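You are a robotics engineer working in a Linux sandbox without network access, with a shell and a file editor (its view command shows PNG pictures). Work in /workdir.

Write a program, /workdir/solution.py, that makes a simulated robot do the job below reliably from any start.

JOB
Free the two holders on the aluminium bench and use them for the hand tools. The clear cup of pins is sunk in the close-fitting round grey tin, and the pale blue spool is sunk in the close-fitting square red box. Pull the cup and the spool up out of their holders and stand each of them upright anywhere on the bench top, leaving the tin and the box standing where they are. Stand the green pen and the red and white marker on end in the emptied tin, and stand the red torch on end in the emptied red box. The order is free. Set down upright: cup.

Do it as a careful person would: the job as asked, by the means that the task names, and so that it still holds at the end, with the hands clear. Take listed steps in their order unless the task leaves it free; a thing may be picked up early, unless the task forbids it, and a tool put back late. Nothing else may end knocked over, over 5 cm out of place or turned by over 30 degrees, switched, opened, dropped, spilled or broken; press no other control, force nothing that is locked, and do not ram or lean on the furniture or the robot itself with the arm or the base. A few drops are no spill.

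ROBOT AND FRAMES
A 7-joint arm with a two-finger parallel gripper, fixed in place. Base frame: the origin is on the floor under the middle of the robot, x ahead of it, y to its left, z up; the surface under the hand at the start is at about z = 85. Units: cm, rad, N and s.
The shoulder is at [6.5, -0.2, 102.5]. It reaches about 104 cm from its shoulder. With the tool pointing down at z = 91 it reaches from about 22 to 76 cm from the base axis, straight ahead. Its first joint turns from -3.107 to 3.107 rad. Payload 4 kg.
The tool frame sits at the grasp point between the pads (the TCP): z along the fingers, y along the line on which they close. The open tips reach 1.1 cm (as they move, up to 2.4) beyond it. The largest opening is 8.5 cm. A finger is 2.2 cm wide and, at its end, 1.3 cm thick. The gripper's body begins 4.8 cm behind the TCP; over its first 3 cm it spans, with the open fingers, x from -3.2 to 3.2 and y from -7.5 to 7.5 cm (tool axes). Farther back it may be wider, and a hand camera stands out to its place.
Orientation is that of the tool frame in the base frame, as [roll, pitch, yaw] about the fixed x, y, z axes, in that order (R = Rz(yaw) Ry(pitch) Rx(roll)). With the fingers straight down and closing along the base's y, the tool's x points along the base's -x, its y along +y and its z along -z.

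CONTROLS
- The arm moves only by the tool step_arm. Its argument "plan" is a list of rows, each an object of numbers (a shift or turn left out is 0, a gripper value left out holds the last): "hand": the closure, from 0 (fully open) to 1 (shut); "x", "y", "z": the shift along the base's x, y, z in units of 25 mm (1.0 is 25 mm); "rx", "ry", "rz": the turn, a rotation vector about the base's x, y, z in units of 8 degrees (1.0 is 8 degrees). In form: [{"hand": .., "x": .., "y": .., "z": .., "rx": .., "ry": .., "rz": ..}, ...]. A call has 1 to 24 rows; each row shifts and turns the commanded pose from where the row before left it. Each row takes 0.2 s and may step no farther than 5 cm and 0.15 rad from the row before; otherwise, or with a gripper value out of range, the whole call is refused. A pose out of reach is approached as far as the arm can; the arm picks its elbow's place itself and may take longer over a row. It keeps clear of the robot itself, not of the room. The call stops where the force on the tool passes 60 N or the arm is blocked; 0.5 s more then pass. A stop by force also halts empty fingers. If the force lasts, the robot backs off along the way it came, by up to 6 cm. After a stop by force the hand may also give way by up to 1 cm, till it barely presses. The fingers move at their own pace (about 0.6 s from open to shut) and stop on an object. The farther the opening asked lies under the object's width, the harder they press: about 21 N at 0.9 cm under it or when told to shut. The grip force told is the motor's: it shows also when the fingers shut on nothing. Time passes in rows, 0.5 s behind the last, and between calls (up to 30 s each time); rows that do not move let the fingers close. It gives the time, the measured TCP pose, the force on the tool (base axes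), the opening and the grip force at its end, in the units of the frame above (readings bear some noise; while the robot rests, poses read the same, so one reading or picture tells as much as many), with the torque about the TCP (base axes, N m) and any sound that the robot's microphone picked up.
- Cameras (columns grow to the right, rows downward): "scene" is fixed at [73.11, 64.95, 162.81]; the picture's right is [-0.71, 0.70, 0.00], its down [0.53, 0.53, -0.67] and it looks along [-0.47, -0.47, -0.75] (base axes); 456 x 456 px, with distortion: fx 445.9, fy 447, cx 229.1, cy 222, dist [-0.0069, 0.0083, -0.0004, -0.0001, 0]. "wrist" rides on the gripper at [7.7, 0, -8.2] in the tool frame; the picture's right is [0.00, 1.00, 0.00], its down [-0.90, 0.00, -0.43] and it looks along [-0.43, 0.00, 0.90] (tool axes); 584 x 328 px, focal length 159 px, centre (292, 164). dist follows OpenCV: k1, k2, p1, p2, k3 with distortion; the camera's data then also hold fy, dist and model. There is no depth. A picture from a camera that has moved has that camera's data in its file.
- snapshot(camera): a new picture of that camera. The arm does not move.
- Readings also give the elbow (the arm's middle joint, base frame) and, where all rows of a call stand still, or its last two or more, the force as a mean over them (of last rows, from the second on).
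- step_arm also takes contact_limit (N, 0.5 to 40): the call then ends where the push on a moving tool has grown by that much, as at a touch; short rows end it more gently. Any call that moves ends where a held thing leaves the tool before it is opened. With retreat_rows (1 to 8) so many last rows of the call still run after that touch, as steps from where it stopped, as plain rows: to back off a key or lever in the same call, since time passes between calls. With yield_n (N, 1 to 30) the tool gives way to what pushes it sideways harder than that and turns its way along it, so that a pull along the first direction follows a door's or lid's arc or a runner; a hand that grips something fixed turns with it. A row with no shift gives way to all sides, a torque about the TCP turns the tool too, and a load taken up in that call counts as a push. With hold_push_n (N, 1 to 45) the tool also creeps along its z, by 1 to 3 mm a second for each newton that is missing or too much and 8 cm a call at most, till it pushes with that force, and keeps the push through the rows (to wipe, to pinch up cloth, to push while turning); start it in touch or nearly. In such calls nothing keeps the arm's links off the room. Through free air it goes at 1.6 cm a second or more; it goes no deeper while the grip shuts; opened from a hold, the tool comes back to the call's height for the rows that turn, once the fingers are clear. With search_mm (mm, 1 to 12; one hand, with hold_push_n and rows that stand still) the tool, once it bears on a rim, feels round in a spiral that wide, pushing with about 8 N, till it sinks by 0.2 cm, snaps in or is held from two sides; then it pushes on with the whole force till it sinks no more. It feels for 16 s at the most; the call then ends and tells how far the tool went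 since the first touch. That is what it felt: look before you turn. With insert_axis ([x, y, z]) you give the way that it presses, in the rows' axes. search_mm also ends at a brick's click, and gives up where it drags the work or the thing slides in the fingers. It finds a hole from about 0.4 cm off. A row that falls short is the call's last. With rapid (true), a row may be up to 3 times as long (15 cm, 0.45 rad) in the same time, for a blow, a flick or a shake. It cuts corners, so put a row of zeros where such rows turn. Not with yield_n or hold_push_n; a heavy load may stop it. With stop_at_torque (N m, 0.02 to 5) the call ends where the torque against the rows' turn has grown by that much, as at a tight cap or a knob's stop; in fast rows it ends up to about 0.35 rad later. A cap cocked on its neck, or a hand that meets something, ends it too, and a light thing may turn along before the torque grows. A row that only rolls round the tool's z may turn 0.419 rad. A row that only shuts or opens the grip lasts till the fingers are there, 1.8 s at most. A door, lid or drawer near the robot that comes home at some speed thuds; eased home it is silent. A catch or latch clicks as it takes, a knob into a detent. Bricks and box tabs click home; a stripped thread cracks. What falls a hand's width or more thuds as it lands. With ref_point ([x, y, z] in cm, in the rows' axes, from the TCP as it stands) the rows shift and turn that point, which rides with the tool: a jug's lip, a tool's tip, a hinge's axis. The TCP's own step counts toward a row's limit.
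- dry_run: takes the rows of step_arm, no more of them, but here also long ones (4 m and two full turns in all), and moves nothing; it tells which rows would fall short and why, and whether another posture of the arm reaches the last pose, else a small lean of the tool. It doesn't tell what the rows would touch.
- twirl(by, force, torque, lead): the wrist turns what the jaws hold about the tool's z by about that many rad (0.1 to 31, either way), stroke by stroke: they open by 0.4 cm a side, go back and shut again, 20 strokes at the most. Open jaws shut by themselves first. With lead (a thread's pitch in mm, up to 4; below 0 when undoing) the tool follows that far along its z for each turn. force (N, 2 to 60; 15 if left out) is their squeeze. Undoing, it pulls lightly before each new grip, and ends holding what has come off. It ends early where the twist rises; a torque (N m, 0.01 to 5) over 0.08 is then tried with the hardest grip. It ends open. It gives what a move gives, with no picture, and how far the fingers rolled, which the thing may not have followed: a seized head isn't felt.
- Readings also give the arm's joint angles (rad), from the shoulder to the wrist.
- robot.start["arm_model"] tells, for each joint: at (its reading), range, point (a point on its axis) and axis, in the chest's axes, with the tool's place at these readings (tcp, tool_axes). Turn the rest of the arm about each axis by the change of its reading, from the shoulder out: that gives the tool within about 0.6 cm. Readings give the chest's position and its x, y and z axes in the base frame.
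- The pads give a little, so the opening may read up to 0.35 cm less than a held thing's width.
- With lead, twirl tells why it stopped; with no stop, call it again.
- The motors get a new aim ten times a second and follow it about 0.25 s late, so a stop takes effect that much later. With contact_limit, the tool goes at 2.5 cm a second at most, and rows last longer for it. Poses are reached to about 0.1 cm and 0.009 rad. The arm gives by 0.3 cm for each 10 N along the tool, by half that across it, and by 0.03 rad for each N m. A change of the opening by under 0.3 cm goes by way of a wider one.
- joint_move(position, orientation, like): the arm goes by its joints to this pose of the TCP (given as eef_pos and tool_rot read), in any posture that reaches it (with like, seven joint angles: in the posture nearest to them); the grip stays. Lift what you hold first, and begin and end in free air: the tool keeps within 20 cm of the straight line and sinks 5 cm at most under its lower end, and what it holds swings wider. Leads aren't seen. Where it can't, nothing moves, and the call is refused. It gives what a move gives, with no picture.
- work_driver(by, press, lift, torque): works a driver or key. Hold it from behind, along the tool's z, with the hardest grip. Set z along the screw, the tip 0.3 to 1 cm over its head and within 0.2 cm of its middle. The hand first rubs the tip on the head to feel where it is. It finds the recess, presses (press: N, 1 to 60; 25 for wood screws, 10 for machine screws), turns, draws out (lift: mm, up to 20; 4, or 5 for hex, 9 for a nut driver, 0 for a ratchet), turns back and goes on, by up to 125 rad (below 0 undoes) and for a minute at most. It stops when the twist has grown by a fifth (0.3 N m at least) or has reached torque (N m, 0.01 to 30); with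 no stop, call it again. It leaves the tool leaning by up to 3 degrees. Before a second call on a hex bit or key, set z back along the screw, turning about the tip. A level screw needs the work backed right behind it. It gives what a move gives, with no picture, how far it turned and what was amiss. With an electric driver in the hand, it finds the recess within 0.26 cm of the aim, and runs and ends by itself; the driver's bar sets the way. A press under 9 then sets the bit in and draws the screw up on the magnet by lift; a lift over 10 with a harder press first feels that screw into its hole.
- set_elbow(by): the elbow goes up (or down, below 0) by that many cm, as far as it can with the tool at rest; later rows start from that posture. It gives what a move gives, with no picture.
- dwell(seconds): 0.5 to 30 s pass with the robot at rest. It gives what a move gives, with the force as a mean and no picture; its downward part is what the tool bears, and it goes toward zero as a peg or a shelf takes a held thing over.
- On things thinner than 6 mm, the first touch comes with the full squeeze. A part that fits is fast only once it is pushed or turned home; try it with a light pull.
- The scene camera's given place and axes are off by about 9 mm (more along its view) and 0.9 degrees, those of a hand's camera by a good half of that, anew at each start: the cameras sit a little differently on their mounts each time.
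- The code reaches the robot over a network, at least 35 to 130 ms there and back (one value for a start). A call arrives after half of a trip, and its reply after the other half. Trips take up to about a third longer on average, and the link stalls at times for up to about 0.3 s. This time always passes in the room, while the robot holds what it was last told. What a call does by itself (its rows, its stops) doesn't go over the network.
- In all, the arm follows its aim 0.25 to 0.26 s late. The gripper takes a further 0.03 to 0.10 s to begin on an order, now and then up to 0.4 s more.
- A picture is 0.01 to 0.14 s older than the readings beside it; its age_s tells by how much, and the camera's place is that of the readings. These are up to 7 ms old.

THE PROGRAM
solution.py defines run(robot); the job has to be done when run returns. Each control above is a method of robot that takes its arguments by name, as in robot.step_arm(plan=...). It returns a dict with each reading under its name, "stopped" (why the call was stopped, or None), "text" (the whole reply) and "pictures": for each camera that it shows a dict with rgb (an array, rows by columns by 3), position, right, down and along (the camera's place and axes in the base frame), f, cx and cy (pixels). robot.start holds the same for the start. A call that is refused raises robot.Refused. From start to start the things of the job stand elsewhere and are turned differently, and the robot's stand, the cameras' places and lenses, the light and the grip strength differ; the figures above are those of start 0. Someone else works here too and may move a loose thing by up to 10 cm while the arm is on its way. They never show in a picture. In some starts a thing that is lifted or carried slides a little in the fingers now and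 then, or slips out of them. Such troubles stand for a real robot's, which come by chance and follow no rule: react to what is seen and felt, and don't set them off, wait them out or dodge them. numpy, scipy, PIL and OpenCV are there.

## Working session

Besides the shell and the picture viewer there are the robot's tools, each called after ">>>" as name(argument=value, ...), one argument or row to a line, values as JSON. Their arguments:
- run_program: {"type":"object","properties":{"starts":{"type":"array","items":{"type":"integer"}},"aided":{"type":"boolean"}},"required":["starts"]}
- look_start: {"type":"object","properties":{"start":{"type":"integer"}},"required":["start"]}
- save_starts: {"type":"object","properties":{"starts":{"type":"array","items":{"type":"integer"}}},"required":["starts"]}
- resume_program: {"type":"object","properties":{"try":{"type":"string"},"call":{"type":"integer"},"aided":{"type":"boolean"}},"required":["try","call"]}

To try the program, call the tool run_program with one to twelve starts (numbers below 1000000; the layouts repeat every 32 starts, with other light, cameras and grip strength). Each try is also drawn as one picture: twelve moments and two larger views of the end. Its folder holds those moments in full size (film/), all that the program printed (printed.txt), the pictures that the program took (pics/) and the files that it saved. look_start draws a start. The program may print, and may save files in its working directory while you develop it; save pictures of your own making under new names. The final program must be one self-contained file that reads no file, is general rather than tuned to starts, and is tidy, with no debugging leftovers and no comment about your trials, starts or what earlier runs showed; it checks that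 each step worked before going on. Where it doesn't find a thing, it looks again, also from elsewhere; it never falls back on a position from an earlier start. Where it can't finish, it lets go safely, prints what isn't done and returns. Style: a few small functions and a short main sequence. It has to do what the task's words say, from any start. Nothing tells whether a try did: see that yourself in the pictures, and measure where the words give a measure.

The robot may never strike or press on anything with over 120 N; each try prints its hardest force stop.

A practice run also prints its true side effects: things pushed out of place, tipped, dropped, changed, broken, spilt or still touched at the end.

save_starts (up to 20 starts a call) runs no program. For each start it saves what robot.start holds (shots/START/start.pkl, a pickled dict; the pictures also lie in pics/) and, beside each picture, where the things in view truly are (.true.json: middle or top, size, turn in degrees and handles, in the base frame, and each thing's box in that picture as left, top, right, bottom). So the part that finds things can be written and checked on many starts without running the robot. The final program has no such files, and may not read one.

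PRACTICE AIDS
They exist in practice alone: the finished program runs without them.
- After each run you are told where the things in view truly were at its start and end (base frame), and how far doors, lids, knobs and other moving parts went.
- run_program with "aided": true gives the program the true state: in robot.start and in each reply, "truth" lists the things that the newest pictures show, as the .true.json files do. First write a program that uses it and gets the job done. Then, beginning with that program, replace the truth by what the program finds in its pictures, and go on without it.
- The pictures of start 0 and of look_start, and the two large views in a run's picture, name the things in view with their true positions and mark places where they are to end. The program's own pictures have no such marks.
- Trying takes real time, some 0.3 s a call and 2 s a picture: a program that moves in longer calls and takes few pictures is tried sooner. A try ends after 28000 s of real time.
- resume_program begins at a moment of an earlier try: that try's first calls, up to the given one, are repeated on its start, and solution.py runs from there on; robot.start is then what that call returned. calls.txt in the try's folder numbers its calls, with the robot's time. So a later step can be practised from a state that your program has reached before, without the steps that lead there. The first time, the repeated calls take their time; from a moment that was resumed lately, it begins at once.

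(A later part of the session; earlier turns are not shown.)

View /workdir/runs/019_start11/film.png

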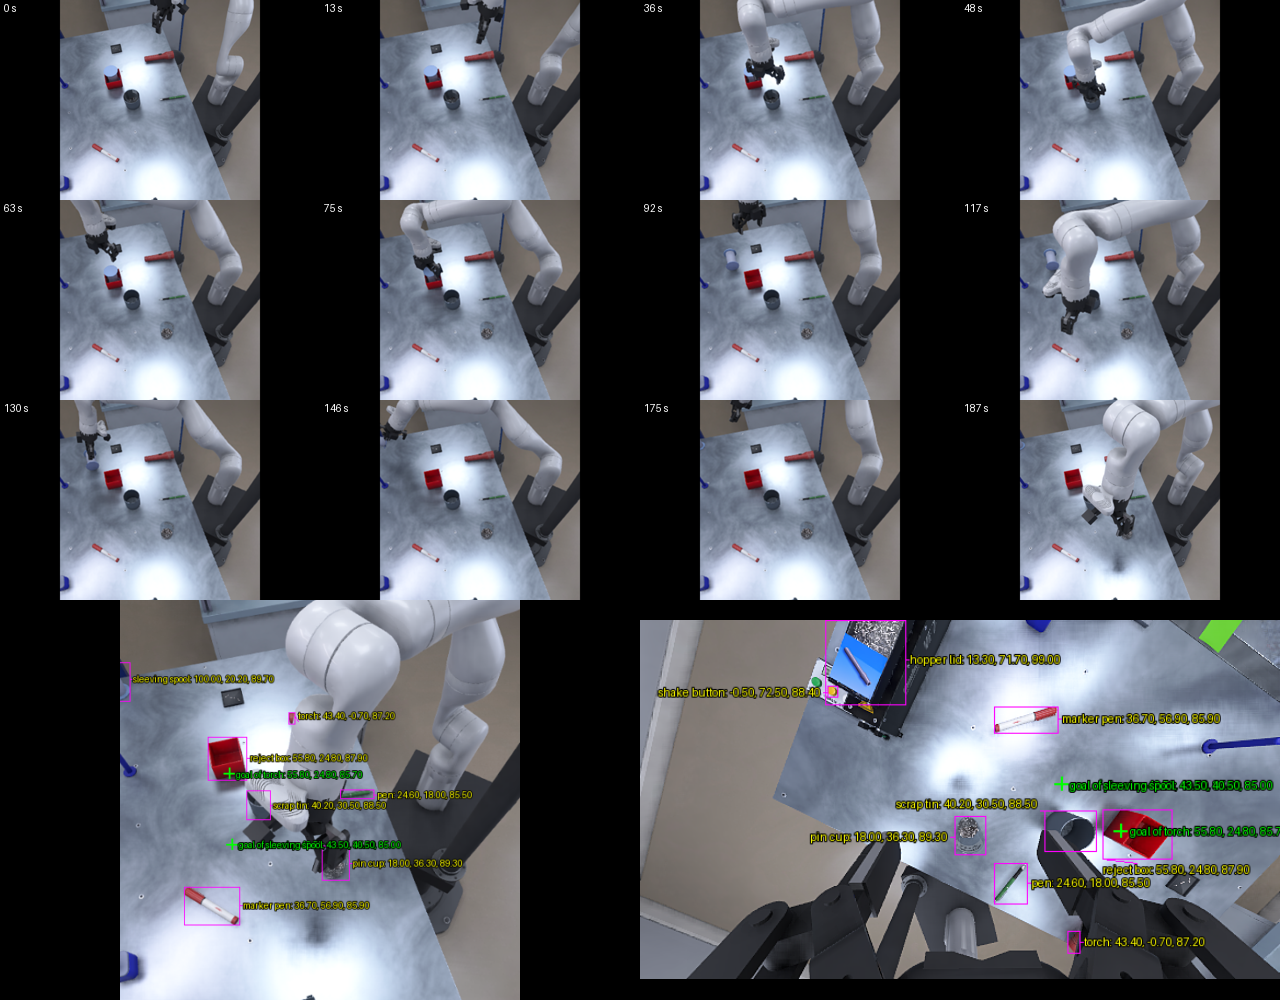

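```bash
cd /workdir && wc -l core.py dbg.py && sed -n 1,520p core.py
```

```text
  987 core.py
   88 dbg.py
 1075 total
"""Free the tin and the box, then stand the hand tools on end in them.

Things are found by fitting their outlines to the pictures. Each grasp is chosen
among many by the strain on the joints and the room around the hand.
Units: cm and rad, in the base frame.
"""
from collections import Counter, namedtuple
from contextlib import suppress

import cv2
import numpy as np
from scipy.ndimage import map_coordinates, maximum_filter1d
from scipy.spatial import cKDTree
from scipy.spatial.transform import Rotation

BENCH = 85.0
FLOOR = BENCH + 0.4  # the inside bottom of a holder
OPEN = 8.53
UP = np.array([0.0, 0.0, 1.0])
SHOULDER = np.array([6.5, 0.0, 102.5])
NEVER = 1000  # the cost of a pose that cannot be taken
SEEN = 0.45  # the least fit at which a thing counts as seen
AROUND = np.radians(np.arange(0, 360, 15))


class Setback(Exception):
    """A step did not go as planned."""


class OutOfReach(Setback):
    """The arm cannot get to a pose."""


# ---------------------------------------------------------------- geometry

def norm(v):
    return np.linalg.norm(v, axis=-1)


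def unit(v):
    return v / norm(v)[..., None]


def ramp(x, low, high):
    return np.clip((x - low) / (high - low), 0, 1)


def heading(angle):
    return np.stack([np.cos(angle), np.sin(angle), np.zeros_like(angle)], -1)


def azimuth(p):
    return np.arctan2(p[..., 1] - SHOULDER[1], p[..., 0] - SHOULDER[0])


def level(pose, z):
    """The points at height z over poses (x, y, ...)."""
    return np.concatenate([pose[..., :2], np.full_like(pose[..., :1], z)], -1)


def flat_gap(points, cloud):
    """How far each point is from the cloud, seen from above."""
    return cKDTree(cloud[:, :2]).query(points[..., :2])[0]


def about_up(angles):
    return Rotation.from_rotvec(np.outer(angles, UP)).as_matrix()


def frame(y, z):
    return np.stack([np.cross(y, z), y, z], -1)


def pointing(yaw, tilt):
    """Hand orientations: fingers down, tipped towards yaw, with the camera on that side."""
    tilt = np.asarray(tilt)[..., None]
    return frame(heading(yaw - np.pi / 2), np.sin(tilt) * heading(yaw) - np.cos(tilt) * UP)


def tube(foot, axis, length, radius):
    """Points on a cylinder's wall."""
    side = unit(np.cross(axis, [0.6, 0.5, 0.4]))
    ring = radius * heading(AROUND)[:, :2] @ [side, np.cross(axis, side)]
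    return (foot + np.linspace(0, length, int(length) + 2)[:, None, None] * axis + ring).reshape(-1, 3)


def around(middle, radius, step=0.7):
    """A grid of points on the bench's plane."""
    x, y = np.meshgrid(np.arange(-radius, radius, step), np.arange(-radius, radius, step))
    offsets = np.stack([x, y, 0 * x], -1)[np.hypot(x, y) < radius]
    points = level(middle, BENCH) + offsets
    return points[(points[:, 0] > -25) & (points[:, 1] > -45)]


# ---------------------------------------------------------------- seeing

class View:
    """A picture as colour maps that can be read at points in space."""

    def __init__(self, picture, shift=np.zeros(3), on_wrist=False):
        self.axes = np.array([picture["right"], picture["down"], picture["along"]])
        self.position = picture["position"] + shift @ self.axes
        self.focal = np.array([picture["f"], picture.get("fy", picture["f"])])
        self.centre = np.array([picture["cx"], picture["cy"]]) - 0.5
        self.dist = picture.get("dist", (0, 0))
        rgb = picture["rgb"].astype(np.float32) + 8
        r, g, b = np.moveaxis(rgb, -1, 0)
        value, grey = rgb.max(-1), np.log(rgb.mean(-1))
        strong = (value < 0.45 * np.percentile(value, 70)) | (rgb.min(-1) < 0.55 * value)
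        solid = cv2.morphologyEx(strong.astype(np.float32), cv2.MORPH_CLOSE, np.ones((9, 9)))
        rough = cv2.morphologyEx(cv2.GaussianBlur(grey, (0, 0), 1), cv2.MORPH_GRADIENT, np.ones((3, 3)))
        ahead = np.s_[:len(grey) // 2, grey.shape[1] // 3:-grey.shape[1] // 3]
        tint, violet = (cv2.GaussianBlur(np.log(ratio), (0, 0), 1) for ratio in (b / r, r * b / g / g))
        tint, violet = (hue - np.median(hue[ahead][value[ahead] < 245]) for hue in (tint, violet))
        odd = (rough > 0.12) | ((tint < -0.17) & (value < 235))
        pale = cv2.dilate(((value < 0.45 * np.percentile(value, 70)) | (rgb.min(-1) < 0.45 * value)).astype(np.uint8), None) == 0
        v, u = (np.indices(grey.shape) - self.centre[::-1, None, None]) / self.focal[0]
        hidden = np.where(on_wrist & (v > 0.1 + 0.5 * np.maximum(abs(u) - 0.55, 0)), np.nan, 0)
        self.maps = {
            "red": ramp(1 - np.maximum(g, b) / r, 0.15, 0.45),
            "green": ramp(1 - np.maximum(r, b) / g, 0.03, 0.22),
            "blue": (b * b / r).clip(150, 400) / 50,
            "steel": tint.clip(0) * pale / 0.12,
            "violet": violet.clip(0) * pale / 0.06,
            "dull": -np.log(b * b / r) / 0.2,
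            "dark": -grey / 0.3,
            "black": -value.clip(50, 170) / 70,
            "solid": solid + hidden,
            "bare": np.where(solid, -0.75, np.where(odd, -2, 1)) + hidden,
        }

    def pixels(self, points):
        """The rows and the columns at which the points show."""
        ray = (points - self.position) @ self.axes.T
        uv = ray[..., :2] / np.maximum(ray[..., 2:], 1e-3)
        r2 = np.minimum((uv * uv).sum(-1, keepdims=True), 1)
        uv = self.centre + self.focal * uv * (1 + self.dist[0] * r2 + self.dist[1] * r2 * r2)
        return uv[..., 1], uv[..., 0]

    def read(self, colour, points):
        """The map's values at the points, NaN where they are out of sight."""
        return map_coordinates(self.maps[colour], self.pixels(points), order=1, cval=np.nan)

    def contrast(self, colour, inner, outer):
        return np.nan_to_num(np.clip(self.read(colour, inner) - self.read(colour, outer), -1, 1))

    def blur(self, points, slack):
        """How far to either side of an edge to read, in cm."""
        return np.maximum(1.1 * norm(points - self.position) / self.focal[0], slack)[..., None]


def best_two(scores):
    """Scores from several views as one, by the two that show the thing best."""
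    scores = np.sort(scores, 0)[-2:]
    return 0.35 * scores[0] + 0.65 * scores[-1]


def blobs(views, colour, points, inner, outer, count):
    """The points where the colour is strongest on an inner ring against an outer one."""
    ring = heading(AROUND[::3])
    strength = [view.contrast(colour, points[:, None] + inner * ring, points[:, None] + outer * ring).mean(1) for view in views]
    return points[np.argsort(-best_two(strength))[:count]]


def with_yaws(points, yaws):
    return np.c_[np.repeat(points[:, :2], len(yaws), 0), np.tile(yaws, len(points))]


class Upright:
    """A thing of upright outlines (colour, half width, foot, top, square), of which a share may be hidden.

    Its pose is x, y and yaw.
    """

    def __init__(self, name, *outlines, hidden=0):
        self.name, self.outlines, self.hidden = name, outlines, hidden
        self.top = BENCH + max(outline[3] for outline in outlines)

    @staticmethod
    def rim(poses, half, square):
        """Points round the outline on the bench, and their outward normals."""
        if square:
            normal = heading(poses[:, 2:] + np.repeat(AROUND[::6], 8))
            offset = normal + np.tile(np.linspace(-0.85, 0.85, 8), 4)[:, None] * np.cross(UP, normal)
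        else:
            normal = offset = heading(np.linspace(0, 2 * np.pi, 32, endpoint=False))
        return level(poses, BENCH)[:, None] + half * offset, normal

    def score(self, view, poses, slack):
        scores = []
        for colour, half, foot, top, square in self.outlines:
            points, normal = self.rim(poses, half, square)
            to_camera = view.position - points
            facing = (to_camera * normal).sum(-1) / norm(to_camera[..., :2]).clip(5)
            far_side = facing < 0 if square else ramp(facing, 0.3, -0.3)
            points = points + (foot + (top - foot) * far_side)[..., None] * UP
            gap = view.blur(points, slack) * normal
            edge = np.sort(view.contrast(colour, points - gap, points + gap), 1)
            scores.append((edge.mean(1) + edge[:, int(32 * self.hidden):].mean(1)) / 2)
        return np.mean(scores, 0)

    def guesses(self, views, points):
        colour, _, _, top, square = self.outlines[0]
        return with_yaws(blobs(views, colour, points + top / 2 * UP, 3, 7.5, 1000), AROUND[:6 if square else 1])

    def cloud(self, pose):
        return np.vstack([self.rim(pose[None], half, square)[0][0] + z * UP
                          for _, half, _, top, square in self.outlines for z in np.linspace(0, top, 7)])


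class Tool:
    """A rod of coloured bands (colour, from, to, radius, sharp ends), measured from the end it is to stand on.

    Its pose when lying is x and y of its middle and the yaw from that end to the other.
    """

    def __init__(self, name, length, width, grips, bands, slope=0.0):
        self.name, self.length, self.width, self.grips = name, length, width, grips
        self.bands, self.slope = bands, slope
        self.radius = max(band[3] for band in bands)

    def lying(self, poses):
        """The foot and the axis of the tool as it lies on the bench."""
        axis = unit(heading(poses[..., 2]) + self.slope * UP)
        return level(poses - axis * self.length / 2, BENCH + self.radius - 2.5 * self.slope), axis

    def match(self, view, foot, axis, slack, bands=None):
        """How well the view shows the bands' sides and ends, for each foot and axis."""
        scores, weights = [], []
        for colour, start, end, radius, *ends in bands or self.bands:
            spine = foot + np.linspace(start, end, int(end - start) + 3)[:, None, None] * axis
            ray, gap = unit(spine - view.position), view.blur(spine, max(slack, 0.17 * radius))
            sine = norm(np.cross(axis, ray)).clip(0.2)[..., None]
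            side = np.cross(axis, ray) / sine
            left, right = (view.contrast(colour, spine + k * (radius - gap).clip(0), spine + k * (radius + gap))
                           for k in (side, -side))
            scores.append((np.minimum(left, right) / 2 + (left + right) / 4)[1:-1].mean(0))
            weights.append(np.sqrt(end - start))
            for i in ends:
                outward = axis if i else -axis
                near = np.cross(axis, side[i]) * radius
                if (end if i else start) in (0, self.length):
                    near = near * 0.85 * np.sign((outward * ray[i]).sum(-1, keepdims=True))
                step = outward * gap[i] / sine[i]
                scores.append(view.contrast(colour, spine[i] + near - step, spine[i] + near + step))
                weights.append(0.5)
        return np.average(scores, 0, weights)

    def score(self, view, poses, slack):
        return self.match(view, *self.lying(poses), slack)

    def guesses(self, views, points):
        colour, start, end, radius = self.bands[0][:4]
        poses = with_yaws(blobs(views, colour, points + self.radius * UP, 0, radius + 1.5, 400), np.arange(48) * np.pi / 24)
        return poses + (self.length - start - end) / 2 * heading(poses[:, 2])

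    def cloud(self, pose):
        return tube(*self.lying(pose), self.length, self.radius)


class Toppled(Tool):
    """The spool lying on its side: a rod with a disc `width` thick at each end."""

    def __init__(self, name, length, width, radius, barrel):
        super().__init__(name, length, width, (width / 2, length - width / 2), [barrel])
        self.radius = radius

    def score(self, view, poses, slack):
        foot, axis = self.lying(poses)
        spoke = np.einsum("ak,knd->and", heading(AROUND)[:, :2], np.broadcast_arrays(UP, np.cross(axis, UP)))
        rim = foot + np.reshape(self.grips, (2, 1, 1, 1)) * axis + self.radius * spoke
        normal = unit(np.cross(np.cross(axis, spoke), rim - view.position))
        normal *= np.sign((normal * spoke).sum(-1, keepdims=True))
        edge = rim + self.width / 2 * np.sign((normal * axis).sum(-1, keepdims=True)) * axis
        gap = view.blur(rim, slack) * normal
        discs = view.contrast("steel", edge - gap, edge + gap).mean(1)
        return 0.3 * self.match(view, foot, axis, slack) + 0.5 * (discs.min(0) + discs.mean(0))

    def guesses(self, views, points):
        return with_yaws(blobs(views, "violet", points + self.radius * UP, 1.5, 7.5, 600), AROUND[:12])


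def climb(score, x, spread, rounds=9, count=150):
    """Improve x by ever narrower random sampling; returns it with its score."""
    random = np.random.default_rng(0)
    for k in range(rounds):
        tries = x + random.normal(size=(count, len(x))) * spread * 0.7 ** k
        tries[0] = x
        x = tries[np.argsort(-score(tries))[:6]].mean(0)
    return x, score(x[None])[0]


def best_fit(score, guesses, spread):
    """Refine the three most promising guesses that lie apart, and keep the best."""
    rough, fits = score(guesses, 0.5), []
    for _ in range(3):
        guess = guesses[rough.argmax()]
        x, _ = climb(lambda tries: score(tries, 0.4), guess, spread, 4, 80)
        fits.append(climb(lambda tries: score(tries, 0), x, 0.6 * spread))
        rough[norm(guesses[:, :2] - guess[:2]) < 2] = -9
    return max(fits, key=lambda fit: fit[1])


def find(thing, views, points, least=SEEN):
    """The thing's pose, sought round these points of the bench, or None."""
    def score(poses, slack):
        return best_two([thing.score(view, poses, slack) for view in views])

    pose, fit = best_fit(score, thing.guesses(views, points), np.array([0.5, 0.5, 0.08]))
    return pose if fit > least else None


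def agree(thing, a, b, within):
    if a is None:
        return False
    turned = isinstance(thing, Tool) and norm(heading(a[2]) - heading(b[2])) > 0.2
    return norm(a[:2] - b[:2]) < within and not turned


def camera_shift(picture, p, R):
    """How far the wrist camera sits off its stated place, from the edges of the open fingertips."""
    y = OPEN / 2
    edges = [((0.94, y + 0.1, 1.1), (0.94, y + 0.55, 1.1), (0.8, 0, 0.6), 8),
             ((0.94, y, 1.1), (-0.94, y, 1.1), (0, -1, 0), 6),
             ((-0.94, y, 1.1), (-0.94, y, -2.4), (0, -1, 0), 10),
             ((0.94, y + 0.79, 1.1), (0.94, y + 0.79, 0.4), (0, 1, 0), 2)]
    points = np.vstack([np.linspace(a, b, n + 2)[1:-1] for a, b, _, n in edges])
    normals = np.vstack([[normal] * n for _, _, normal, n in edges])
    points, normals = (np.vstack([v, v * [1, -1, 1]]) @ R.T for v in (points, normals))
    view = View(picture)

    def score(shifts, gaps):
        at = p + points - (shifts @ view.axes)[:, None]
        return np.mean([view.contrast("black", at - gap * normals, at + gap * normals) for gap in gaps], (0, 2))

    shift, _ = climb(lambda x: score(x, (0.15, 0.3, 0.5)), np.zeros(3), np.array([0.5, 0.5, 1.0]), 8, 600)
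    return climb(lambda x: score(x, (0.05, 0.1)), shift, np.array([0.08, 0.08, 0.16]), 8)


# ---------------------------------------------------------------- the things

TIN_WALL = ("dark", 3.73, 0, 7.0, False)
BOX_WALL = ("red", 3.9, 0, 5.7, True)
TIN = Upright("tin", TIN_WALL)
BOX = Upright("box", BOX_WALL, hidden=0.4)
FULL_BOX = Upright("box", BOX_WALL, ("blue", 3.4, 9.6, 9.9, False), hidden=0.4)
FROM, TO = 0, -1
TORCH = Tool("torch", 16.7, 2.95, (10.0, 12.5), [("red", 0, 3.95, 2.2, FROM), ("red", 5.95, 16.7, 1.45, TO)], slope=-0.06)
MARKER = Tool("marker", 13.5, 1.8, (10.5, 6.5, 2.5), [("red", 9.05, 13.5, 0.9, FROM, TO), ("red", 0, 0.85, 0.82, FROM, TO)])
PEN = Tool("pen", 14.2, 1.05, (10.8, 7.0, 3.0), [("green", 1.0, 9.1, 0.5, FROM, TO), ("dark", 9.1, 12.4, 0.5)])

# A filling is gripped `grip` above its foot. It looks like `full` in its holder, like `alone` upright on the bench
# and like `toppled` on its side, and is sought within `stray` of where it left the fingers.
Filling = namedtuple("Filling", "name width height grip holder full alone toppled stray")
FILLINGS = (Filling("cup", 6.15, 8.5, 8.8, TIN, TIN, Upright("pins", ("dull", 2.4, 0, 2.2, False)), None, 4),
            Filling("spool", 6.8, 9.5, 8.6, BOX, FULL_BOX, Upright("flange", ("blue", 3.4, 9.2, 9.5, False)),
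                    Toppled("spool", 9.5, 0.4, 3.4, ("violet", 1.5, 8.0, 2.4)), 25))

# A tool enters its holder at one of `entries` ahead of the middle, as seen from the hand, with its top leaning
# away by `lean`. It then goes `press` farther, to rest on the rim. `shows` are the bands to be seen afterwards.
Berth = namedtuple("Berth", "name tool holder entries press lean shows")
BERTHS = (Berth("torch", TORCH, BOX, (0, -1.3, 1.3), 0, 0, [("red", 11.5, 16.7, 1.45, TO)]),
          Berth("pen", PEN, TIN, (1.0, 0), 1.4, 0.16, [("green", 4.0, 9.1, 0.5, TO), PEN.bands[1]]),
          Berth("marker", MARKER, TIN, (-1.2, 0), 0, 0, MARKER.bands[:1]))


class Bench:
    """What is known to stand on the bench: the job's things, and clutter carved out of the pictures."""

    def __init__(self):
        self.poses, self.clouds = {}, {"robot": tube(level(SHOULDER, 75), UP, 33, 5.5)}
        self.last_held, self.emptied, self.upright = {}, set(), set()
        self.cells = around(SHOULDER, 90, 1.25)
        self.bare = np.zeros(len(self.cells), bool)
        self.to_ours = np.full(len(self.cells), np.inf)
        self.voxels = self.cells[:, None] + np.arange(0.5, 20, 1.5)[:, None] * UP
        self.solid = np.zeros(self.voxels.shape[:2], int)
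        self.empty = np.zeros(self.voxels.shape[:2], bool)

    def carve(self, view):
        seen = view.read("solid", self.voxels)
        self.solid += seen > 0.5
        self.empty |= seen < 0.5

    def map_top(self, views):
        self.bare = np.nansum([view.read("bare", self.cells) for view in views], 0) > 0

    def note(self, name, cloud):
        self.clouds[name] = cloud
        self.to_ours = np.minimum(self.to_ours, flat_gap(self.cells, cloud))

    def forget(self, name):
        self.clouds.pop(name, None)
        self.poses.pop(name, None)

    def others(self, name):
        return np.vstack([cloud for other, cloud in self.clouds.items() if other != name])

    def locate(self, thing, views, near=SHOULDER, within=90, steady=0.0, least=SEEN):
        """Look for the thing where no other is, and note it. A known pose within `steady` of the new one is kept."""
        points = around(near, within)
        pose = find(thing, views, points[flat_gap(points, self.others(thing.name)) > 1.2], least)
        if pose is not None:
            if not agree(thing, self.poses.get(thing.name), pose, steady):
                self.poses[thing.name] = pose
            self.note(thing.name, thing.cloud(self.poses[thing.name]))
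        return pose

    def shows(self, filling, views):
        """Whether the cup or spool is seen upright on the bench; also notes if it is back in its holder or toppled."""
        name, holder = filling.name, filling.holder
        if name in self.last_held and name not in self.upright:
            self.forget(name)
            pose = find(filling.alone, views, around(self.last_held[name], filling.stray))
            if pose is not None and norm(pose[:2] - self.poses[holder.name][:2]) < 6.5:
                self.emptied.discard(holder)
            elif pose is None and filling.toppled and self.locate(filling.toppled, views) is not None:
                self.emptied.add(holder)
            else:
                place = level(self.last_held[name] if pose is None else pose, BENCH)
                self.note(name, tube(place, UP, filling.height, filling.width / 2))
                if pose is not None:
                    self.emptied.add(holder)
                    self.upright.add(name)
        return name in self.upright

    def obstacles(self, left_out=None):
        stacked = np.logical_and.accumulate((self.solid > 1) & ~self.empty, 1) & (self.to_ours > 3.8)[:, None]
        return cKDTree(np.vstack([self.voxels[stacked], self.others(left_out)]))

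    def crowding(self, points, radius, left_out):
        """For each row of points, a cost for coming near clutter, an edge or another thing."""
        taken = np.vstack([self.cells[~self.bare & (self.to_ours > 2.5)], self.others(left_out)])
        return 40 * ramp(flat_gap(points, taken).min(1) - radius, 4, 0)

    def hindrance(self, spots, radius):
        """A cost for standing a thing where it would be in the hand's way later."""
        cost = np.zeros(len(spots))
        for name, cloud in self.clouds.items():
            cost += (1 if name in ("tin", "box", "cup") else 6) * ramp(flat_gap(spots, cloud) - radius, 15, 3) ** 2
            if name in ("tin", "box"):
                cost += 4 * ramp(flat_gap(spots, np.linspace(cloud.mean(0), SHOULDER, 30)) - radius, 15, 3)
        return cost


# ---------------------------------------------------------------- the arm

class Arm:
    """The arm's kinematics, for many postures at once."""

    def __init__(self, start):
        model, origin, chest = start["arm_model"], np.array(start["chest position"]), np.array(start["chest axes"])
        self.at = np.array(model["at"])
        self.low, self.high = np.array(model["range"]).T
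        self.points, self.axes = origin + model["point"] @ chest, unit(model["axis"] @ chest)
        self.tcp, self.tool = origin + model["tcp"] @ chest, (model["tool_axes"] @ chest).T

    def forward(self, q):
        """The hand's poses and the Jacobians (lengths in units of 30 cm)."""
        R, shift, points, axes = np.tile(np.eye(3), (len(q), 1, 1)), 0, [], []
        for angle, point, axis in zip((q - self.at).T[..., None, None], self.points, self.axes):
            points.append(R @ point + shift)
            axes.append(R @ axis)
            K = np.cross(np.eye(3), axis)
            R = R @ (np.eye(3) + np.sin(angle) * K + (1 - np.cos(angle)) * (K @ K))
            shift = points[-1] - R @ point
        p = R @ self.tcp + shift
        return p, R @ self.tool, np.concatenate([np.cross(axes, p - points) / 30, axes], 2).transpose(1, 2, 0)

    def postures(self, p, R):
        """Elbow-up joint angles for the poses, and how near each comes to a limit."""
        q = np.tile([0, 0.5, 0, 1.4, 0, 1.1, 0], (len(p), 1))
        q[:, 0] = azimuth(p - 31 * R[:, :, 2])
        roll = self.forward(q)[1].transpose(0, 2, 1) @ R
        q[:, 6] = np.arctan2(roll[:, 0, 1] - roll[:, 1, 0], roll[:, 0, 0] + roll[:, 1, 1])
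        for k in range(32):
            now_p, now_R, J = self.forward(q)
            error = np.c_[(p - now_p) / 30, np.cross(now_R, R, axis=1).sum(2) / 2][..., None]
            pull = (-0.3 * (k < 25) * q * np.eye(7)[2])[..., None]
            Jt = J.transpose(0, 2, 1)
            step = (pull + Jt @ np.linalg.solve(J @ Jt + 1e-3 * np.eye(6), error - J @ pull))[..., 0]
            q = (q + step / np.maximum(1, 2 * abs(step).max(1, keepdims=True)) + np.pi) % (2 * np.pi) - np.pi
            q[:, 3] = q[:, 3].clip(0.1, 2.9)
        margin = np.minimum(q - self.low - 0.2 * np.eye(7)[3], self.high - q)
        strain = (((0.35 - margin).clip(0) / 0.2) ** 2).sum(1) + 0.2 * q[:, 4] ** 2 + ramp(abs(q[:, 5]), 0.35, 0) ** 2
        return q, np.where((norm(error[..., 0]) < 0.005) & (margin.min(1) > 0), strain, NEVER)


def finger_reach(width):
    """How far the fingertips reach beyond the TCP."""
    return np.interp(width, [2.1, 4.25, 6.1, 8.5], [2.42, 2.2, 1.88, 1.07])


def hand_balls(width):
    """Balls (x, y, z, radius) in the tool frame that fill the hand and wrist; the first four are the fingers."""
    side = np.array([(0, width / 2 + 0.6, finger_reach(width) - 1.3, 1.2), (0, width / 2 + 1.7, -2.5, 1.8),
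                     (0, 0.15 * width + 4.2, -6.3, 2.2), (6.5, 2.5, -17, 3.0)])
    wrist = [(0, 0, -8.5, 3.8), (8.2, 0, -9.3, 3.0)] + [(0, 0, z, 4.7) for z in (-13, -18, -24, -31)]
    return np.vstack([np.stack([side, side * [1, -1, 1, 1]], 1).reshape(-1, 4), wrist])


def gaps(p, R, balls, obstacles):
    """The room round each ball at each pose; the bench counts for all but the fingers."""
    centres = p[:, None] + balls[:, :3] @ R.transpose(0, 2, 1)
    room = obstacles.query(centres, distance_upper_bound=10)[0].clip(0, 10)
    room[:, 4:] = np.minimum(room, centres[..., 2] - BENCH)[:, 4:]
    return room - balls[:, 3]


def raised(p, R, height):
    """The poses lifted by that much, and drawn in where the arm would come to be stretched out."""
    wrist = p + height * UP - 31 * R[..., 2] - SHOULDER
    excess = norm(wrist[..., :2]) - np.sqrt(71 ** 2 - wrist[..., 2] ** 2)
    return p + height * UP - excess.clip(0, height / 2)[..., None] * unit(wrist * [1, 1, 0])


# What is held: the balls that fill it, and hand poses that would set it down, with their costs.
Load = namedtuple("Load", "name width balls ps Rs costs")
```

```bash
cd /workdir && sed -n 520,1100p core.py
```

```text
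class Hand:
    """The robot's moves and looks."""

    def __init__(self, robot):
        self.robot, self.reading = robot, robot.start
        self.arm, self.bench = Arm(robot.start), Bench()
        self.load = None
        self.shifts = []  # measurements of the wrist camera's shift, each with its fit

    @property
    def p(self):
        return np.array(self.reading["eef_pos"])

    @property
    def R(self):
        return Rotation.from_euler("xyz", self.reading["tool_rot"]).as_matrix()

    @property
    def width(self):
        return self.reading["width"]

    def look(self):
        picture = self.robot.snapshot(camera="wrist")["pictures"]["wrist"]
        if self.width > OPEN - 0.15 and len(self.shifts) < 8:
            self.shifts.append(camera_shift(picture, self.p, self.R))
        best = sorted(self.shifts, key=lambda shift: shift[1])[len(self.shifts) // 2:]
        view = View(picture, np.median([shift for shift, _ in best], 0), on_wrist=True)
        self.bench.carve(view)
        return view

    def grip(self, width):
        self.reading = self.robot.step_arm(plan=[{"hand": max(1 - width / OPEN, 0)}])
        self.load = None

    def take(self, reading):
        self.reading = reading
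        if self.load:
            self.bench.last_held[self.load.name] = self.p + self.R @ self.load.balls[0, :3]
            if self.width < 0.55 * self.load.width:
                self.load = None
                raise Setback("it slipped out of the fingers")

    def follow(self, ps, Rs, step=4.5, touch=None):
        """Go through the poses; with touch (N), stop at a contact and tell whether there was one."""
        ps, Rs = np.vstack([self.p, ps]), np.concatenate([[self.R], Rs])
        turns = Rotation.from_matrix(Rs[1:] @ Rs[:-1].transpose(0, 2, 1)).as_rotvec()
        rows = []
        for shift, turn in zip(np.diff(ps, axis=0), turns):
            count = int(max(norm(shift) / step, norm(turn) / 0.14)) + 1
            values = np.r_[shift / 2.5, turn / np.radians(8)] / count
            rows += [dict(zip(("x", "y", "z", "rx", "ry", "rz"), values.tolist()))] * count
        for first in range(0, len(rows), 24):
            self.take(self.robot.step_arm(plan=rows[first:first + 24], **({"contact_limit": touch} if touch else {})))
            if self.reading["stopped"]:
                break
        if touch and self.reading["stopped"]:
            return True
        if norm(self.p - ps[-1]) > 1.5:
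            raise OutOfReach("the arm fell short")
        return False

    def line(self, p, R=None, **options):
        return self.follow([p], [self.R if R is None else R], **options)

    def swing(self, p, R):
        """Go to a pose by the joints, in short legs, arching over whatever is in the way."""
        (goal,), (strain,) = self.arm.postures(p[None], R[None])
        if strain >= NEVER:
            raise OutOfReach("it is out of reach")
        t = np.linspace(0, 1, 25)
        q = np.linspace(self.reading["joint angles"], goal, len(t))
        balls, obstacles = hand_balls(self.width), self.bench.obstacles()
        if self.load:
            balls = np.vstack([balls, self.load.balls])

        def room(lift):
            return gaps(*self.arm.forward(q - np.outer(lift, np.eye(7)[1]))[:2], balls, obstacles).min(1)

        lift = np.zeros(len(t))
        first, last = room(lift)[[0, -1]]
        wanted = np.minimum(4, np.minimum(first + 15 * t, last + 15 * (1 - t))) - 0.01
        for _ in range(15):
            lift += 0.03 * (room(lift) < wanted)
        legs = int(abs(q[-1] - q[0]).max() / 0.9) + 1
        stops = np.linspace(0, len(t) - 1, legs + 1).astype(int)
        way = (q - np.outer(maximum_filter1d(lift, 2 * (len(t) // legs) + 1), np.eye(7)[1]))[stops]
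        way = way[(norm(way - q[0]) > 0) & (norm(way - q[-1]) > 0)]
        for position, orientation, like in [*zip(*self.arm.forward(way)[:2], way), (p, R, q[-1])]:
            try:
                angles = Rotation.from_matrix(orientation).as_euler("xyz")
                self.take(self.robot.joint_move(position=position.tolist(), orientation=angles.tolist(), like=like.tolist()))
            except self.robot.Refused:
                self.line(position, orientation)
            if norm(self.p - position) > 1.5:
                raise OutOfReach("the arm fell short")

    def cost(self, p, R, balls, obstacles, rise):
        """How awkward each pose is, with the way down to it: strain on the joints and lack of room."""
        cost = self.arm.postures(p, R)[1] + self.arm.postures(p + rise * UP, R)[1]
        room = np.min([gaps(p + height * UP, R, balls, obstacles) for height in (0, rise / 2, rise)], 0)
        return cost + (((3 - room).clip(0) / 1.5) ** 3).sum(1)

    def survey(self, height, swerve):
        """Views of the bench from five places above it."""
        stations = [(1.3, 48), (1.0, 31), (0.7, 52), (0.4, 31), (0.1, 48)]
        views = []
        self.grip(OPEN)
        for yaw, distance in stations[::1 if azimuth(self.p) > 0.7 else -1]:
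            with suppress(OutOfReach):
                self.swing(level(SHOULDER + distance * heading(yaw + swerve), height), pointing(yaw + swerve, 0.25))
            views.append(self.look())
        return views


# ---------------------------------------------------------------- the steps

def reach_for(hand, thing, grasps, costs, opening):
    """Come down to the best grasp, looking twice on the way and starting over if the thing has moved.

    Returns the thing's pose and the number of the grasp.
    """
    def look_again(expected, sure=False):
        view = hand.look()
        pose = hand.bench.locate(thing, [view], expected, 14)
        return expected if pose is None and sure and thing.score(view, expected[None], 0.4)[0] > 0.25 else pose

    def grasp(pose):
        return [option[choice] for option in grasps(pose)]

    expected = hand.bench.poses.get(thing.name)
    for _ in range(5):
        if expected is None:
            raise Setback(f"the {thing.name} was not found")
        cost = costs(expected)
        choice = cost.argmin()
        if cost[choice] > 45:
            raise Setback(f"there is no way to get at the {thing.name}")
        p, R = grasp(expected)
        hand.swing(raised(p, R, 12), R)
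        hand.grip(OPEN)
        pose = look_again(expected)
        if not agree(thing, pose, expected, 2.5):
            expected = pose
            continue
        p, R = grasp(pose)
        hand.grip(opening)
        if hand.line(p + 4.5 * UP, R, touch=8):
            raise Setback("the hand met something on its way down")
        expected, pose = pose, look_again(pose, sure=True)
        if agree(thing, pose, expected, 1.2):
            p, R = grasp(pose)
            hand.line(p + 3 * UP, R)
            if hand.line(p, R, step=0.3, touch=5) and hand.p[2] > p[2] + 0.6:
                raise Setback("the fingers met something")
            return pose, choice
        hand.line(raised(p, R, 12))
        expected = hand.bench.poses[thing.name]
    raise Setback(f"the {thing.name} could not be reached")


def close_on(hand, load):
    hand.grip(0)
    if abs(hand.width - load.width) > 0.55:
        hand.grip(hand.width + 2.5)
        raise Setback("the fingers did not close on it")
    hand.load = load


def lower(hand, p, R, slack):
    """Lower what is held by touch; tells whether it came to bear between 3 cm above p and `slack` below it."""
    if hand.p[2] > p[2] + 3.5 and hand.line(p + 3 * UP, R, step=0.4, touch=3):
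        return False
    return hand.line(p - slack * UP, R, step=0.2, touch=3)


def set_down(hand):
    """Put what is held on a bare spot of the bench, and rise clear of it."""
    load = hand.load
    for _ in range(4):
        p, R = load.ps[load.costs.argmin()], load.Rs[load.costs.argmin()]
        load.costs[norm(load.ps - p) < 6] += 100
        with suppress(OutOfReach):
            if norm(hand.p - p) > 4:
                hand.swing(p + 8 * UP, R)
            if lower(hand, p, R, 2.5):
                break
            hand.line(p + 8 * UP)
    else:
        hand.line(level(hand.p, BENCH), step=0.2, touch=3)
    hand.grip(load.width + 2.5)
    hand.line(hand.p - 5 * hand.R[:, 2], step=1.5)
    hand.line(raised(hand.p, hand.R, 6))


def filling_load(hand, filling, place):
    """The cup or spool between the fingers, with the spots round its holder that it can be carried straight to."""
    bench, radius, p, R = hand.bench, filling.width / 2, hand.p - (FLOOR - BENCH) * UP, hand.R
    spots = np.vstack([place + distance * heading(AROUND) for distance in (12.5, 14.5, 17, 20, 23)])
    turns = about_up(azimuth(spots) - azimuth(place))
    ps, Rs = spots + turns @ (p - place), turns @ R
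    ways = np.linspace(place + 8 * unit(spots - place), spots, 8, axis=1)
    costs = bench.crowding(ways, radius, filling.holder.name) + bench.hindrance(spots, radius) + 0.1 * norm(spots - place)
    costs += hand.cost(ps, Rs, hand_balls(OPEN), bench.obstacles(), 8)
    return Load(filling.name, filling.width, np.array([[*((place + radius * UP - p) @ R), radius]]), ps, Rs, costs)


def free_holder(hand, filling):
    """Pull the cup or the spool out of its holder, carry it low, and stand it on the bench."""
    bench, holder = hand.bench, filling.holder
    rise = holder.top - FLOOR + 2
    yaws, tilts = (a.ravel() for a in np.meshgrid(AROUND, np.radians([0, 10, 20, 30, 40, 50])))
    Rs = pointing(yaws, tilts)
    Rs, tilts = np.concatenate([Rs, Rs * [-1, -1, 1]]), np.tile(tilts, 2)

    def grasps(pose):
        return np.tile(level(pose, FLOOR + filling.grip), (len(Rs), 1)), Rs

    def costs(pose):
        return hand.cost(*grasps(pose), hand_balls(OPEN), bench.obstacles(holder.name), rise + 1) + 8 * tilts

    pose, _ = reach_for(hand, filling.full, grasps, costs, OPEN)
    load = filling_load(hand, filling, level(pose, BENCH))
    close_on(hand, load)
    start, goal, goal_R = hand.p, load.ps[load.costs.argmin()], load.Rs[load.costs.argmin()]
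    pull = start + np.r_[np.linspace(0.8, rise, 10), rise][:, None] * UP
    clear = pull[-1] + 10.5 * unit((goal - start) * [1, 1, 0])
    try:
        hand.follow([*pull, clear, clear, goal + 2 * UP], [hand.R] * 13 + [goal_R], step=3)
    finally:
        if norm((hand.p - start)[:2]) > 4:
            bench.emptied.add(holder)
            bench.note(holder.name, holder.cloud(pose))
    set_down(hand)
    views = [hand.look()]
    bench.locate(holder, views, pose, 3, steady=0.8)
    if not bench.shows(filling, views):
        raise Setback("it was not seen upright on the bench")


def pinched_load(hand, spool, pose):
    """The toppled spool held by a flange, with ways of standing it on its other one."""
    bench, middle = hand.bench, level(pose, BENCH + spool.radius)
    inward = (middle - hand.p) @ hand.R
    spots = np.vstack([middle + distance * heading(AROUND[::2]) for distance in (6, 12, 18, 26)])
    spots, ahead = np.repeat(spots, len(AROUND), 0), np.tile(heading(AROUND), (len(spots), 1))
    Rs = frame(np.broadcast_to(-np.sign(inward[1]) * UP, ahead.shape), ahead)
    ps = level(spots, BENCH + spool.length / 2) - Rs @ inward
    costs = bench.crowding(spots[:, None], spool.radius, spool.name) + bench.hindrance(spots, spool.radius)
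    for back in 0, 5:
        costs += hand.cost(ps - back * ahead, Rs, hand_balls(spool.width + 2.5), bench.obstacles(spool.name), 8)
    return Load(spool.name, spool.width, np.array([[*inward, 5.8]]), ps, Rs, costs + 0.1 * norm(spots - middle))


def stand_back_up(hand, filling):
    """Pinch a flange of the toppled spool from above, turn the spool on end and stand it on the bench."""
    spool, opening = filling.toppled, 3.5
    grips, tilts, sides = (a.ravel() for a in np.meshgrid(spool.grips, np.radians([-30, -15, 0, 15, 30]), [1, -1]))

    def grasps(pose):
        foot, axis = spool.lying(pose)
        Rs = pointing(pose[2] + sides * np.pi / 2, tilts)
        return foot + grips[:, None] * axis - (spool.bands[0][3] + 0.1 + finger_reach(0)) * Rs[:, :, 2], Rs

    def costs(pose):
        return hand.cost(*grasps(pose), hand_balls(opening), hand.bench.obstacles(spool.name), 10) + 8 * abs(tilts)

    pose, _ = reach_for(hand, spool, grasps, costs, opening)
    close_on(hand, pinched_load(hand, spool, pose))
    hand.bench.forget(spool.name)
    hand.line(raised(hand.p, hand.R, 10), step=1)
    set_down(hand)
    hand.grip(OPEN)
    if not hand.bench.shows(filling, [hand.look()]):
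        raise Setback("it was not seen upright on the bench")


def in_hand(tool, p, R, pose):
    """The foot and axis of a lying tool in the hand's frame, once the fingers have centred it."""
    foot, axis = tool.lying(pose)
    return (foot - p) @ R * [1, 0, 1], unit(axis @ R * [1, 0, 1])


def tool_balls(tool, foot, axis):
    return np.c_[foot + np.linspace(0, tool.length, 8)[:, None] * axis, np.full(8, tool.radius)]


def tool_load(hand, tool, pose):
    """The tool between the fingers, with ways of laying it down that leave its top end easy to take."""
    place, balls = level(pose, BENCH), tool_balls(tool, *in_hand(tool, hand.p, hand.R, pose))
    spots = np.vstack([place] + [place + distance * heading(AROUND[::2]) for distance in (5, 10, 16)])
    spots, angles = np.repeat(spots, 8, 0), np.tile(AROUND[::3] - np.pi, len(spots))
    ps, Rs = spots + about_up(angles) @ (hand.p - place), about_up(angles) @ hand.R
    body = ps[:, None] + balls[:, :3] @ Rs.transpose(0, 2, 1)
    costs = hand.bench.crowding(body, tool.radius, tool.name) + 0.1 * norm(spots - place) + 0.5 * abs(angles)
    for p, R in (ps, Rs), (level(body[:, -2], hand.p[2]), pointing(pose[2] + angles, 0)):
        costs += hand.cost(p, R, hand_balls(tool.width + 2.5), hand.bench.obstacles(tool.name), 8)
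    return Load(tool.name, tool.width, balls, ps, Rs, costs)


def standing_poses(hand, berth, foot, axis):
    """Hand poses, from all sides, that stand the held tool in its holder, and their costs."""
    ahead = heading(AROUND)
    upright = np.cos(berth.lean) * UP + np.sin(berth.lean) * ahead
    Rs = frame(upright, unit(ahead - np.tan(berth.lean) * UP)) @ frame(axis, unit(UP - axis[2] * axis)).T
    ps = level(hand.bench.poses[berth.holder.name], FLOOR) + (berth.entries[0] + berth.press) * ahead - Rs @ foot
    balls, obstacles = hand_balls(berth.tool.width + 2), hand.bench.obstacles(berth.name)
    backed_off = gaps(ps - 7 * Rs[:, :, 2], Rs, balls, obstacles)
    cost = hand.cost(ps, Rs, np.vstack([balls, tool_balls(berth.tool, foot, axis)[::2]]), obstacles, 10)
    return ps, Rs, cost + (((2 - backed_off).clip(0) / 1.5) ** 3).sum(1)


def held_colours(hand, tool):
    """How strongly the held tool's colour shows in each of the picture's rows that it crosses."""
    view, half = hand.look(), int(4 + 4 * tool.radius)
    rows, columns = view.pixels(hand.p + hand.load.balls[:, :3] @ hand.R.T)
    strip = view.maps[tool.bands[0][0]][:, int(columns.mean()) - half:][:, :2 * half + 1].max(1)
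    return strip * (abs(np.arange(len(strip)) - rows[[0, -1]].mean()) < np.ptp(rows) / 2 + 2 * half)


def pick_up(hand, berth):
    """Take a lying tool near its top end; returns its foot and axis in the hand's frame, and how it looks there.

    A tool whose top end is out of reach or too close to something is taken anywhere, to be laid down better.
    """
    tool, opening = berth.tool, berth.tool.width + 2.5
    grips, tilts, sides = (a.ravel() for a in np.meshgrid(tool.grips, np.radians([-30, -15, 0, 10, 20, 30]), [1, -1]))
    proper = (grips > berth.holder.top - FLOOR + 3) & (tilts >= 0)

    def grasps(pose):
        foot, axis = tool.lying(pose)
        Rs = pointing(pose[2] + np.pi * (sides > 0), sides * tilts)
        points = foot + grips[:, None] * axis
        above = BENCH + 0.12 + finger_reach(tool.width) * np.cos(tilts) + 1.1 * abs(np.sin(tilts)) - points[:, 2]
        return points - Rs[:, :, 2] * (above.clip(0.3) / np.cos(tilts))[:, None], Rs

    def costs(pose):
        ps, Rs = grasps(pose)
        later = [standing_poses(hand, berth, *in_hand(tool, p, R, pose))[2].min() for p, R in zip(ps[proper], Rs[proper])]
        cost = np.full(len(ps), 10.0)
        cost[proper] = later - min(later) + abs(grips[proper] - tool.grips[0])
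        return cost + hand.cost(ps, Rs, hand_balls(opening), hand.bench.obstacles(tool.name), 5)

    pose, choice = reach_for(hand, tool, grasps, costs, opening)
    foot, axis = in_hand(tool, hand.p, hand.R, pose)
    close_on(hand, tool_load(hand, tool, pose))
    hand.bench.forget(tool.name)
    colours = held_colours(hand, tool)
    hand.line(hand.p + 5 * UP, step=1)
    if not proper[choice]:
        raise Setback("its top end is hard to get at, so it is laid elsewhere first")
    return foot, axis, colours


def find_standing(hand, berth, views):
    """Look for the tool on end in its holder; notes how it stands and returns the fit."""
    tool, floor = berth.tool, level(hand.bench.poses[berth.holder.name], FLOOR)
    depth, room = berth.holder.top - FLOOR, 3.9 - tool.radius

    def stance(x):
        """x: the offsets from the holder's middle at the rim and at the foot."""
        foot = floor + level(x[..., 2:], 0)
        return foot, unit(floor + level(x, depth) - foot)

    def score(x, slack):
        outside = (norm(x.reshape(-1, 2, 2)) - room).clip(0).sum(1)
        return best_two([tool.match(view, *stance(x), slack, berth.shows) for view in views]) - outside

    guesses = np.random.default_rng(0).uniform(-room, room, (6000, 4))
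    x, fit = best_fit(score, guesses, np.full(4, 0.4))
    if fit > SEEN:
        hand.bench.note(tool.name, tube(*stance(x), tool.length, tool.radius))
    return fit


def insert(hand, berth, p, R, ahead, colours):
    """Lower the held tool past its holder's rim and onto the bottom; tells whether it got there."""
    over = (berth.holder.top - FLOOR + 3) * UP
    entries = [p + (entry - berth.entries[0] - berth.press) * ahead for entry in berth.entries]
    hand.swing(entries[0] + over, R)
    if np.sum(colours - held_colours(hand, berth.tool) > 0.6) > 8:
        raise Setback("it has shifted in the fingers, so it is laid down and taken anew")
    for entry in entries:
        hand.line(entry + over, R)
        if not hand.line(entry + 2.5 * UP, R, step=0.4, touch=3):
            hand.line(entry + berth.press * ahead + 2.5 * UP, R, step=0.3)
            return lower(hand, entry + berth.press * ahead, R, 1.2)
        if hand.p[2] < p[2] + 3.5:
            return True
        hand.line(entry + over, R)
    return False


def stand_tool(hand, berth):
    """Pick a tool up, turn it on end, lower it into its holder and let go."""
    tool = berth.tool
    foot, axis, colours = pick_up(hand, berth)
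    ps, Rs, cost = standing_poses(hand, berth, foot, axis)
    best, R = cost.argmin(), Rs[cost.argmin()]
    if not insert(hand, berth, ps[best], R, heading(AROUND[best]), colours):
        raise Setback(f"it did not reach the bottom of the {berth.holder.name}")
    hand.grip(tool.width + 2)
    hand.line(hand.p - 7 * R[:, 2], step=1.5)
    hand.line(raised(hand.p, R, 9))
    hand.grip(OPEN)
    if find_standing(hand, berth, [hand.look()]) <= SEEN:
        raise Setback(f"it was not seen standing in the {berth.holder.name}")


def back_off(hand):
    """After a setback: let things come to rest, rise clear, and put down what is still held."""
    with suppress(Setback):
        hand.take(hand.robot.dwell(seconds=2))
    with suppress(Setback):
        hand.line(raised(hand.p, hand.R, np.clip(107 - hand.p[2], 0, 10)))
    with suppress(Setback):
        if hand.load:
            set_down(hand)


def take_stock(hand, variant):
    """Survey the bench and note where things are; returns the jobs still to do."""
    bench = hand.bench
    views = hand.survey(*((118, 0.0), (112, -0.2), (115, 0.2))[variant % 3])
    bench.map_top(views)
    for berth in BERTHS:
        bench.forget(berth.name)
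    for filling in FILLINGS[::-1]:
        bench.locate(filling.holder if filling.holder in bench.emptied else filling.full, views, steady=1.2)
    left = [filling for filling in FILLINGS if not bench.shows(filling, views)]
    for berth in BERTHS:
        standing = find_standing(hand, berth, views) if berth.holder in bench.emptied else 0
        lying = bench.locate(berth.tool, views, least=max(standing, SEEN))
        if lying is not None or standing <= SEEN:
            left.append(berth)
    return left


def step_for(bench, job):
    """The step that a job calls for as things stand, if any."""
    if job in BERTHS:
        return stand_tool if job.holder in bench.emptied else None
    if job.holder not in bench.emptied:
        return free_holder
    return stand_back_up if job.name in bench.poses else None


def next_job(bench, left, tries):
    """The first job that can be done now; one that keeps failing goes last and is given up in the end."""
    ready = [job for job in left if step_for(bench, job) and tries[job.name] < 8]
    return min(ready, key=lambda job: tries[job.name] // 4, default=None)


def run(robot):
    hand, tries = Hand(robot), Counter()
    left = take_stock(hand, 0)
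    while job := next_job(hand.bench, left, tries):
        tries[job.name] += 1
        try:
            step_for(hand.bench, job)(hand, job)
            left.remove(job)
            if left:
                continue
        except (Setback, robot.Refused) as setback:
            print(f"{job.name}: {setback}")
            back_off(hand)
        left = take_stock(hand, sum(tries.values()))
    print(f"Not put in place: {', '.join(job.name for job in left)}." if left else "Done.")
```

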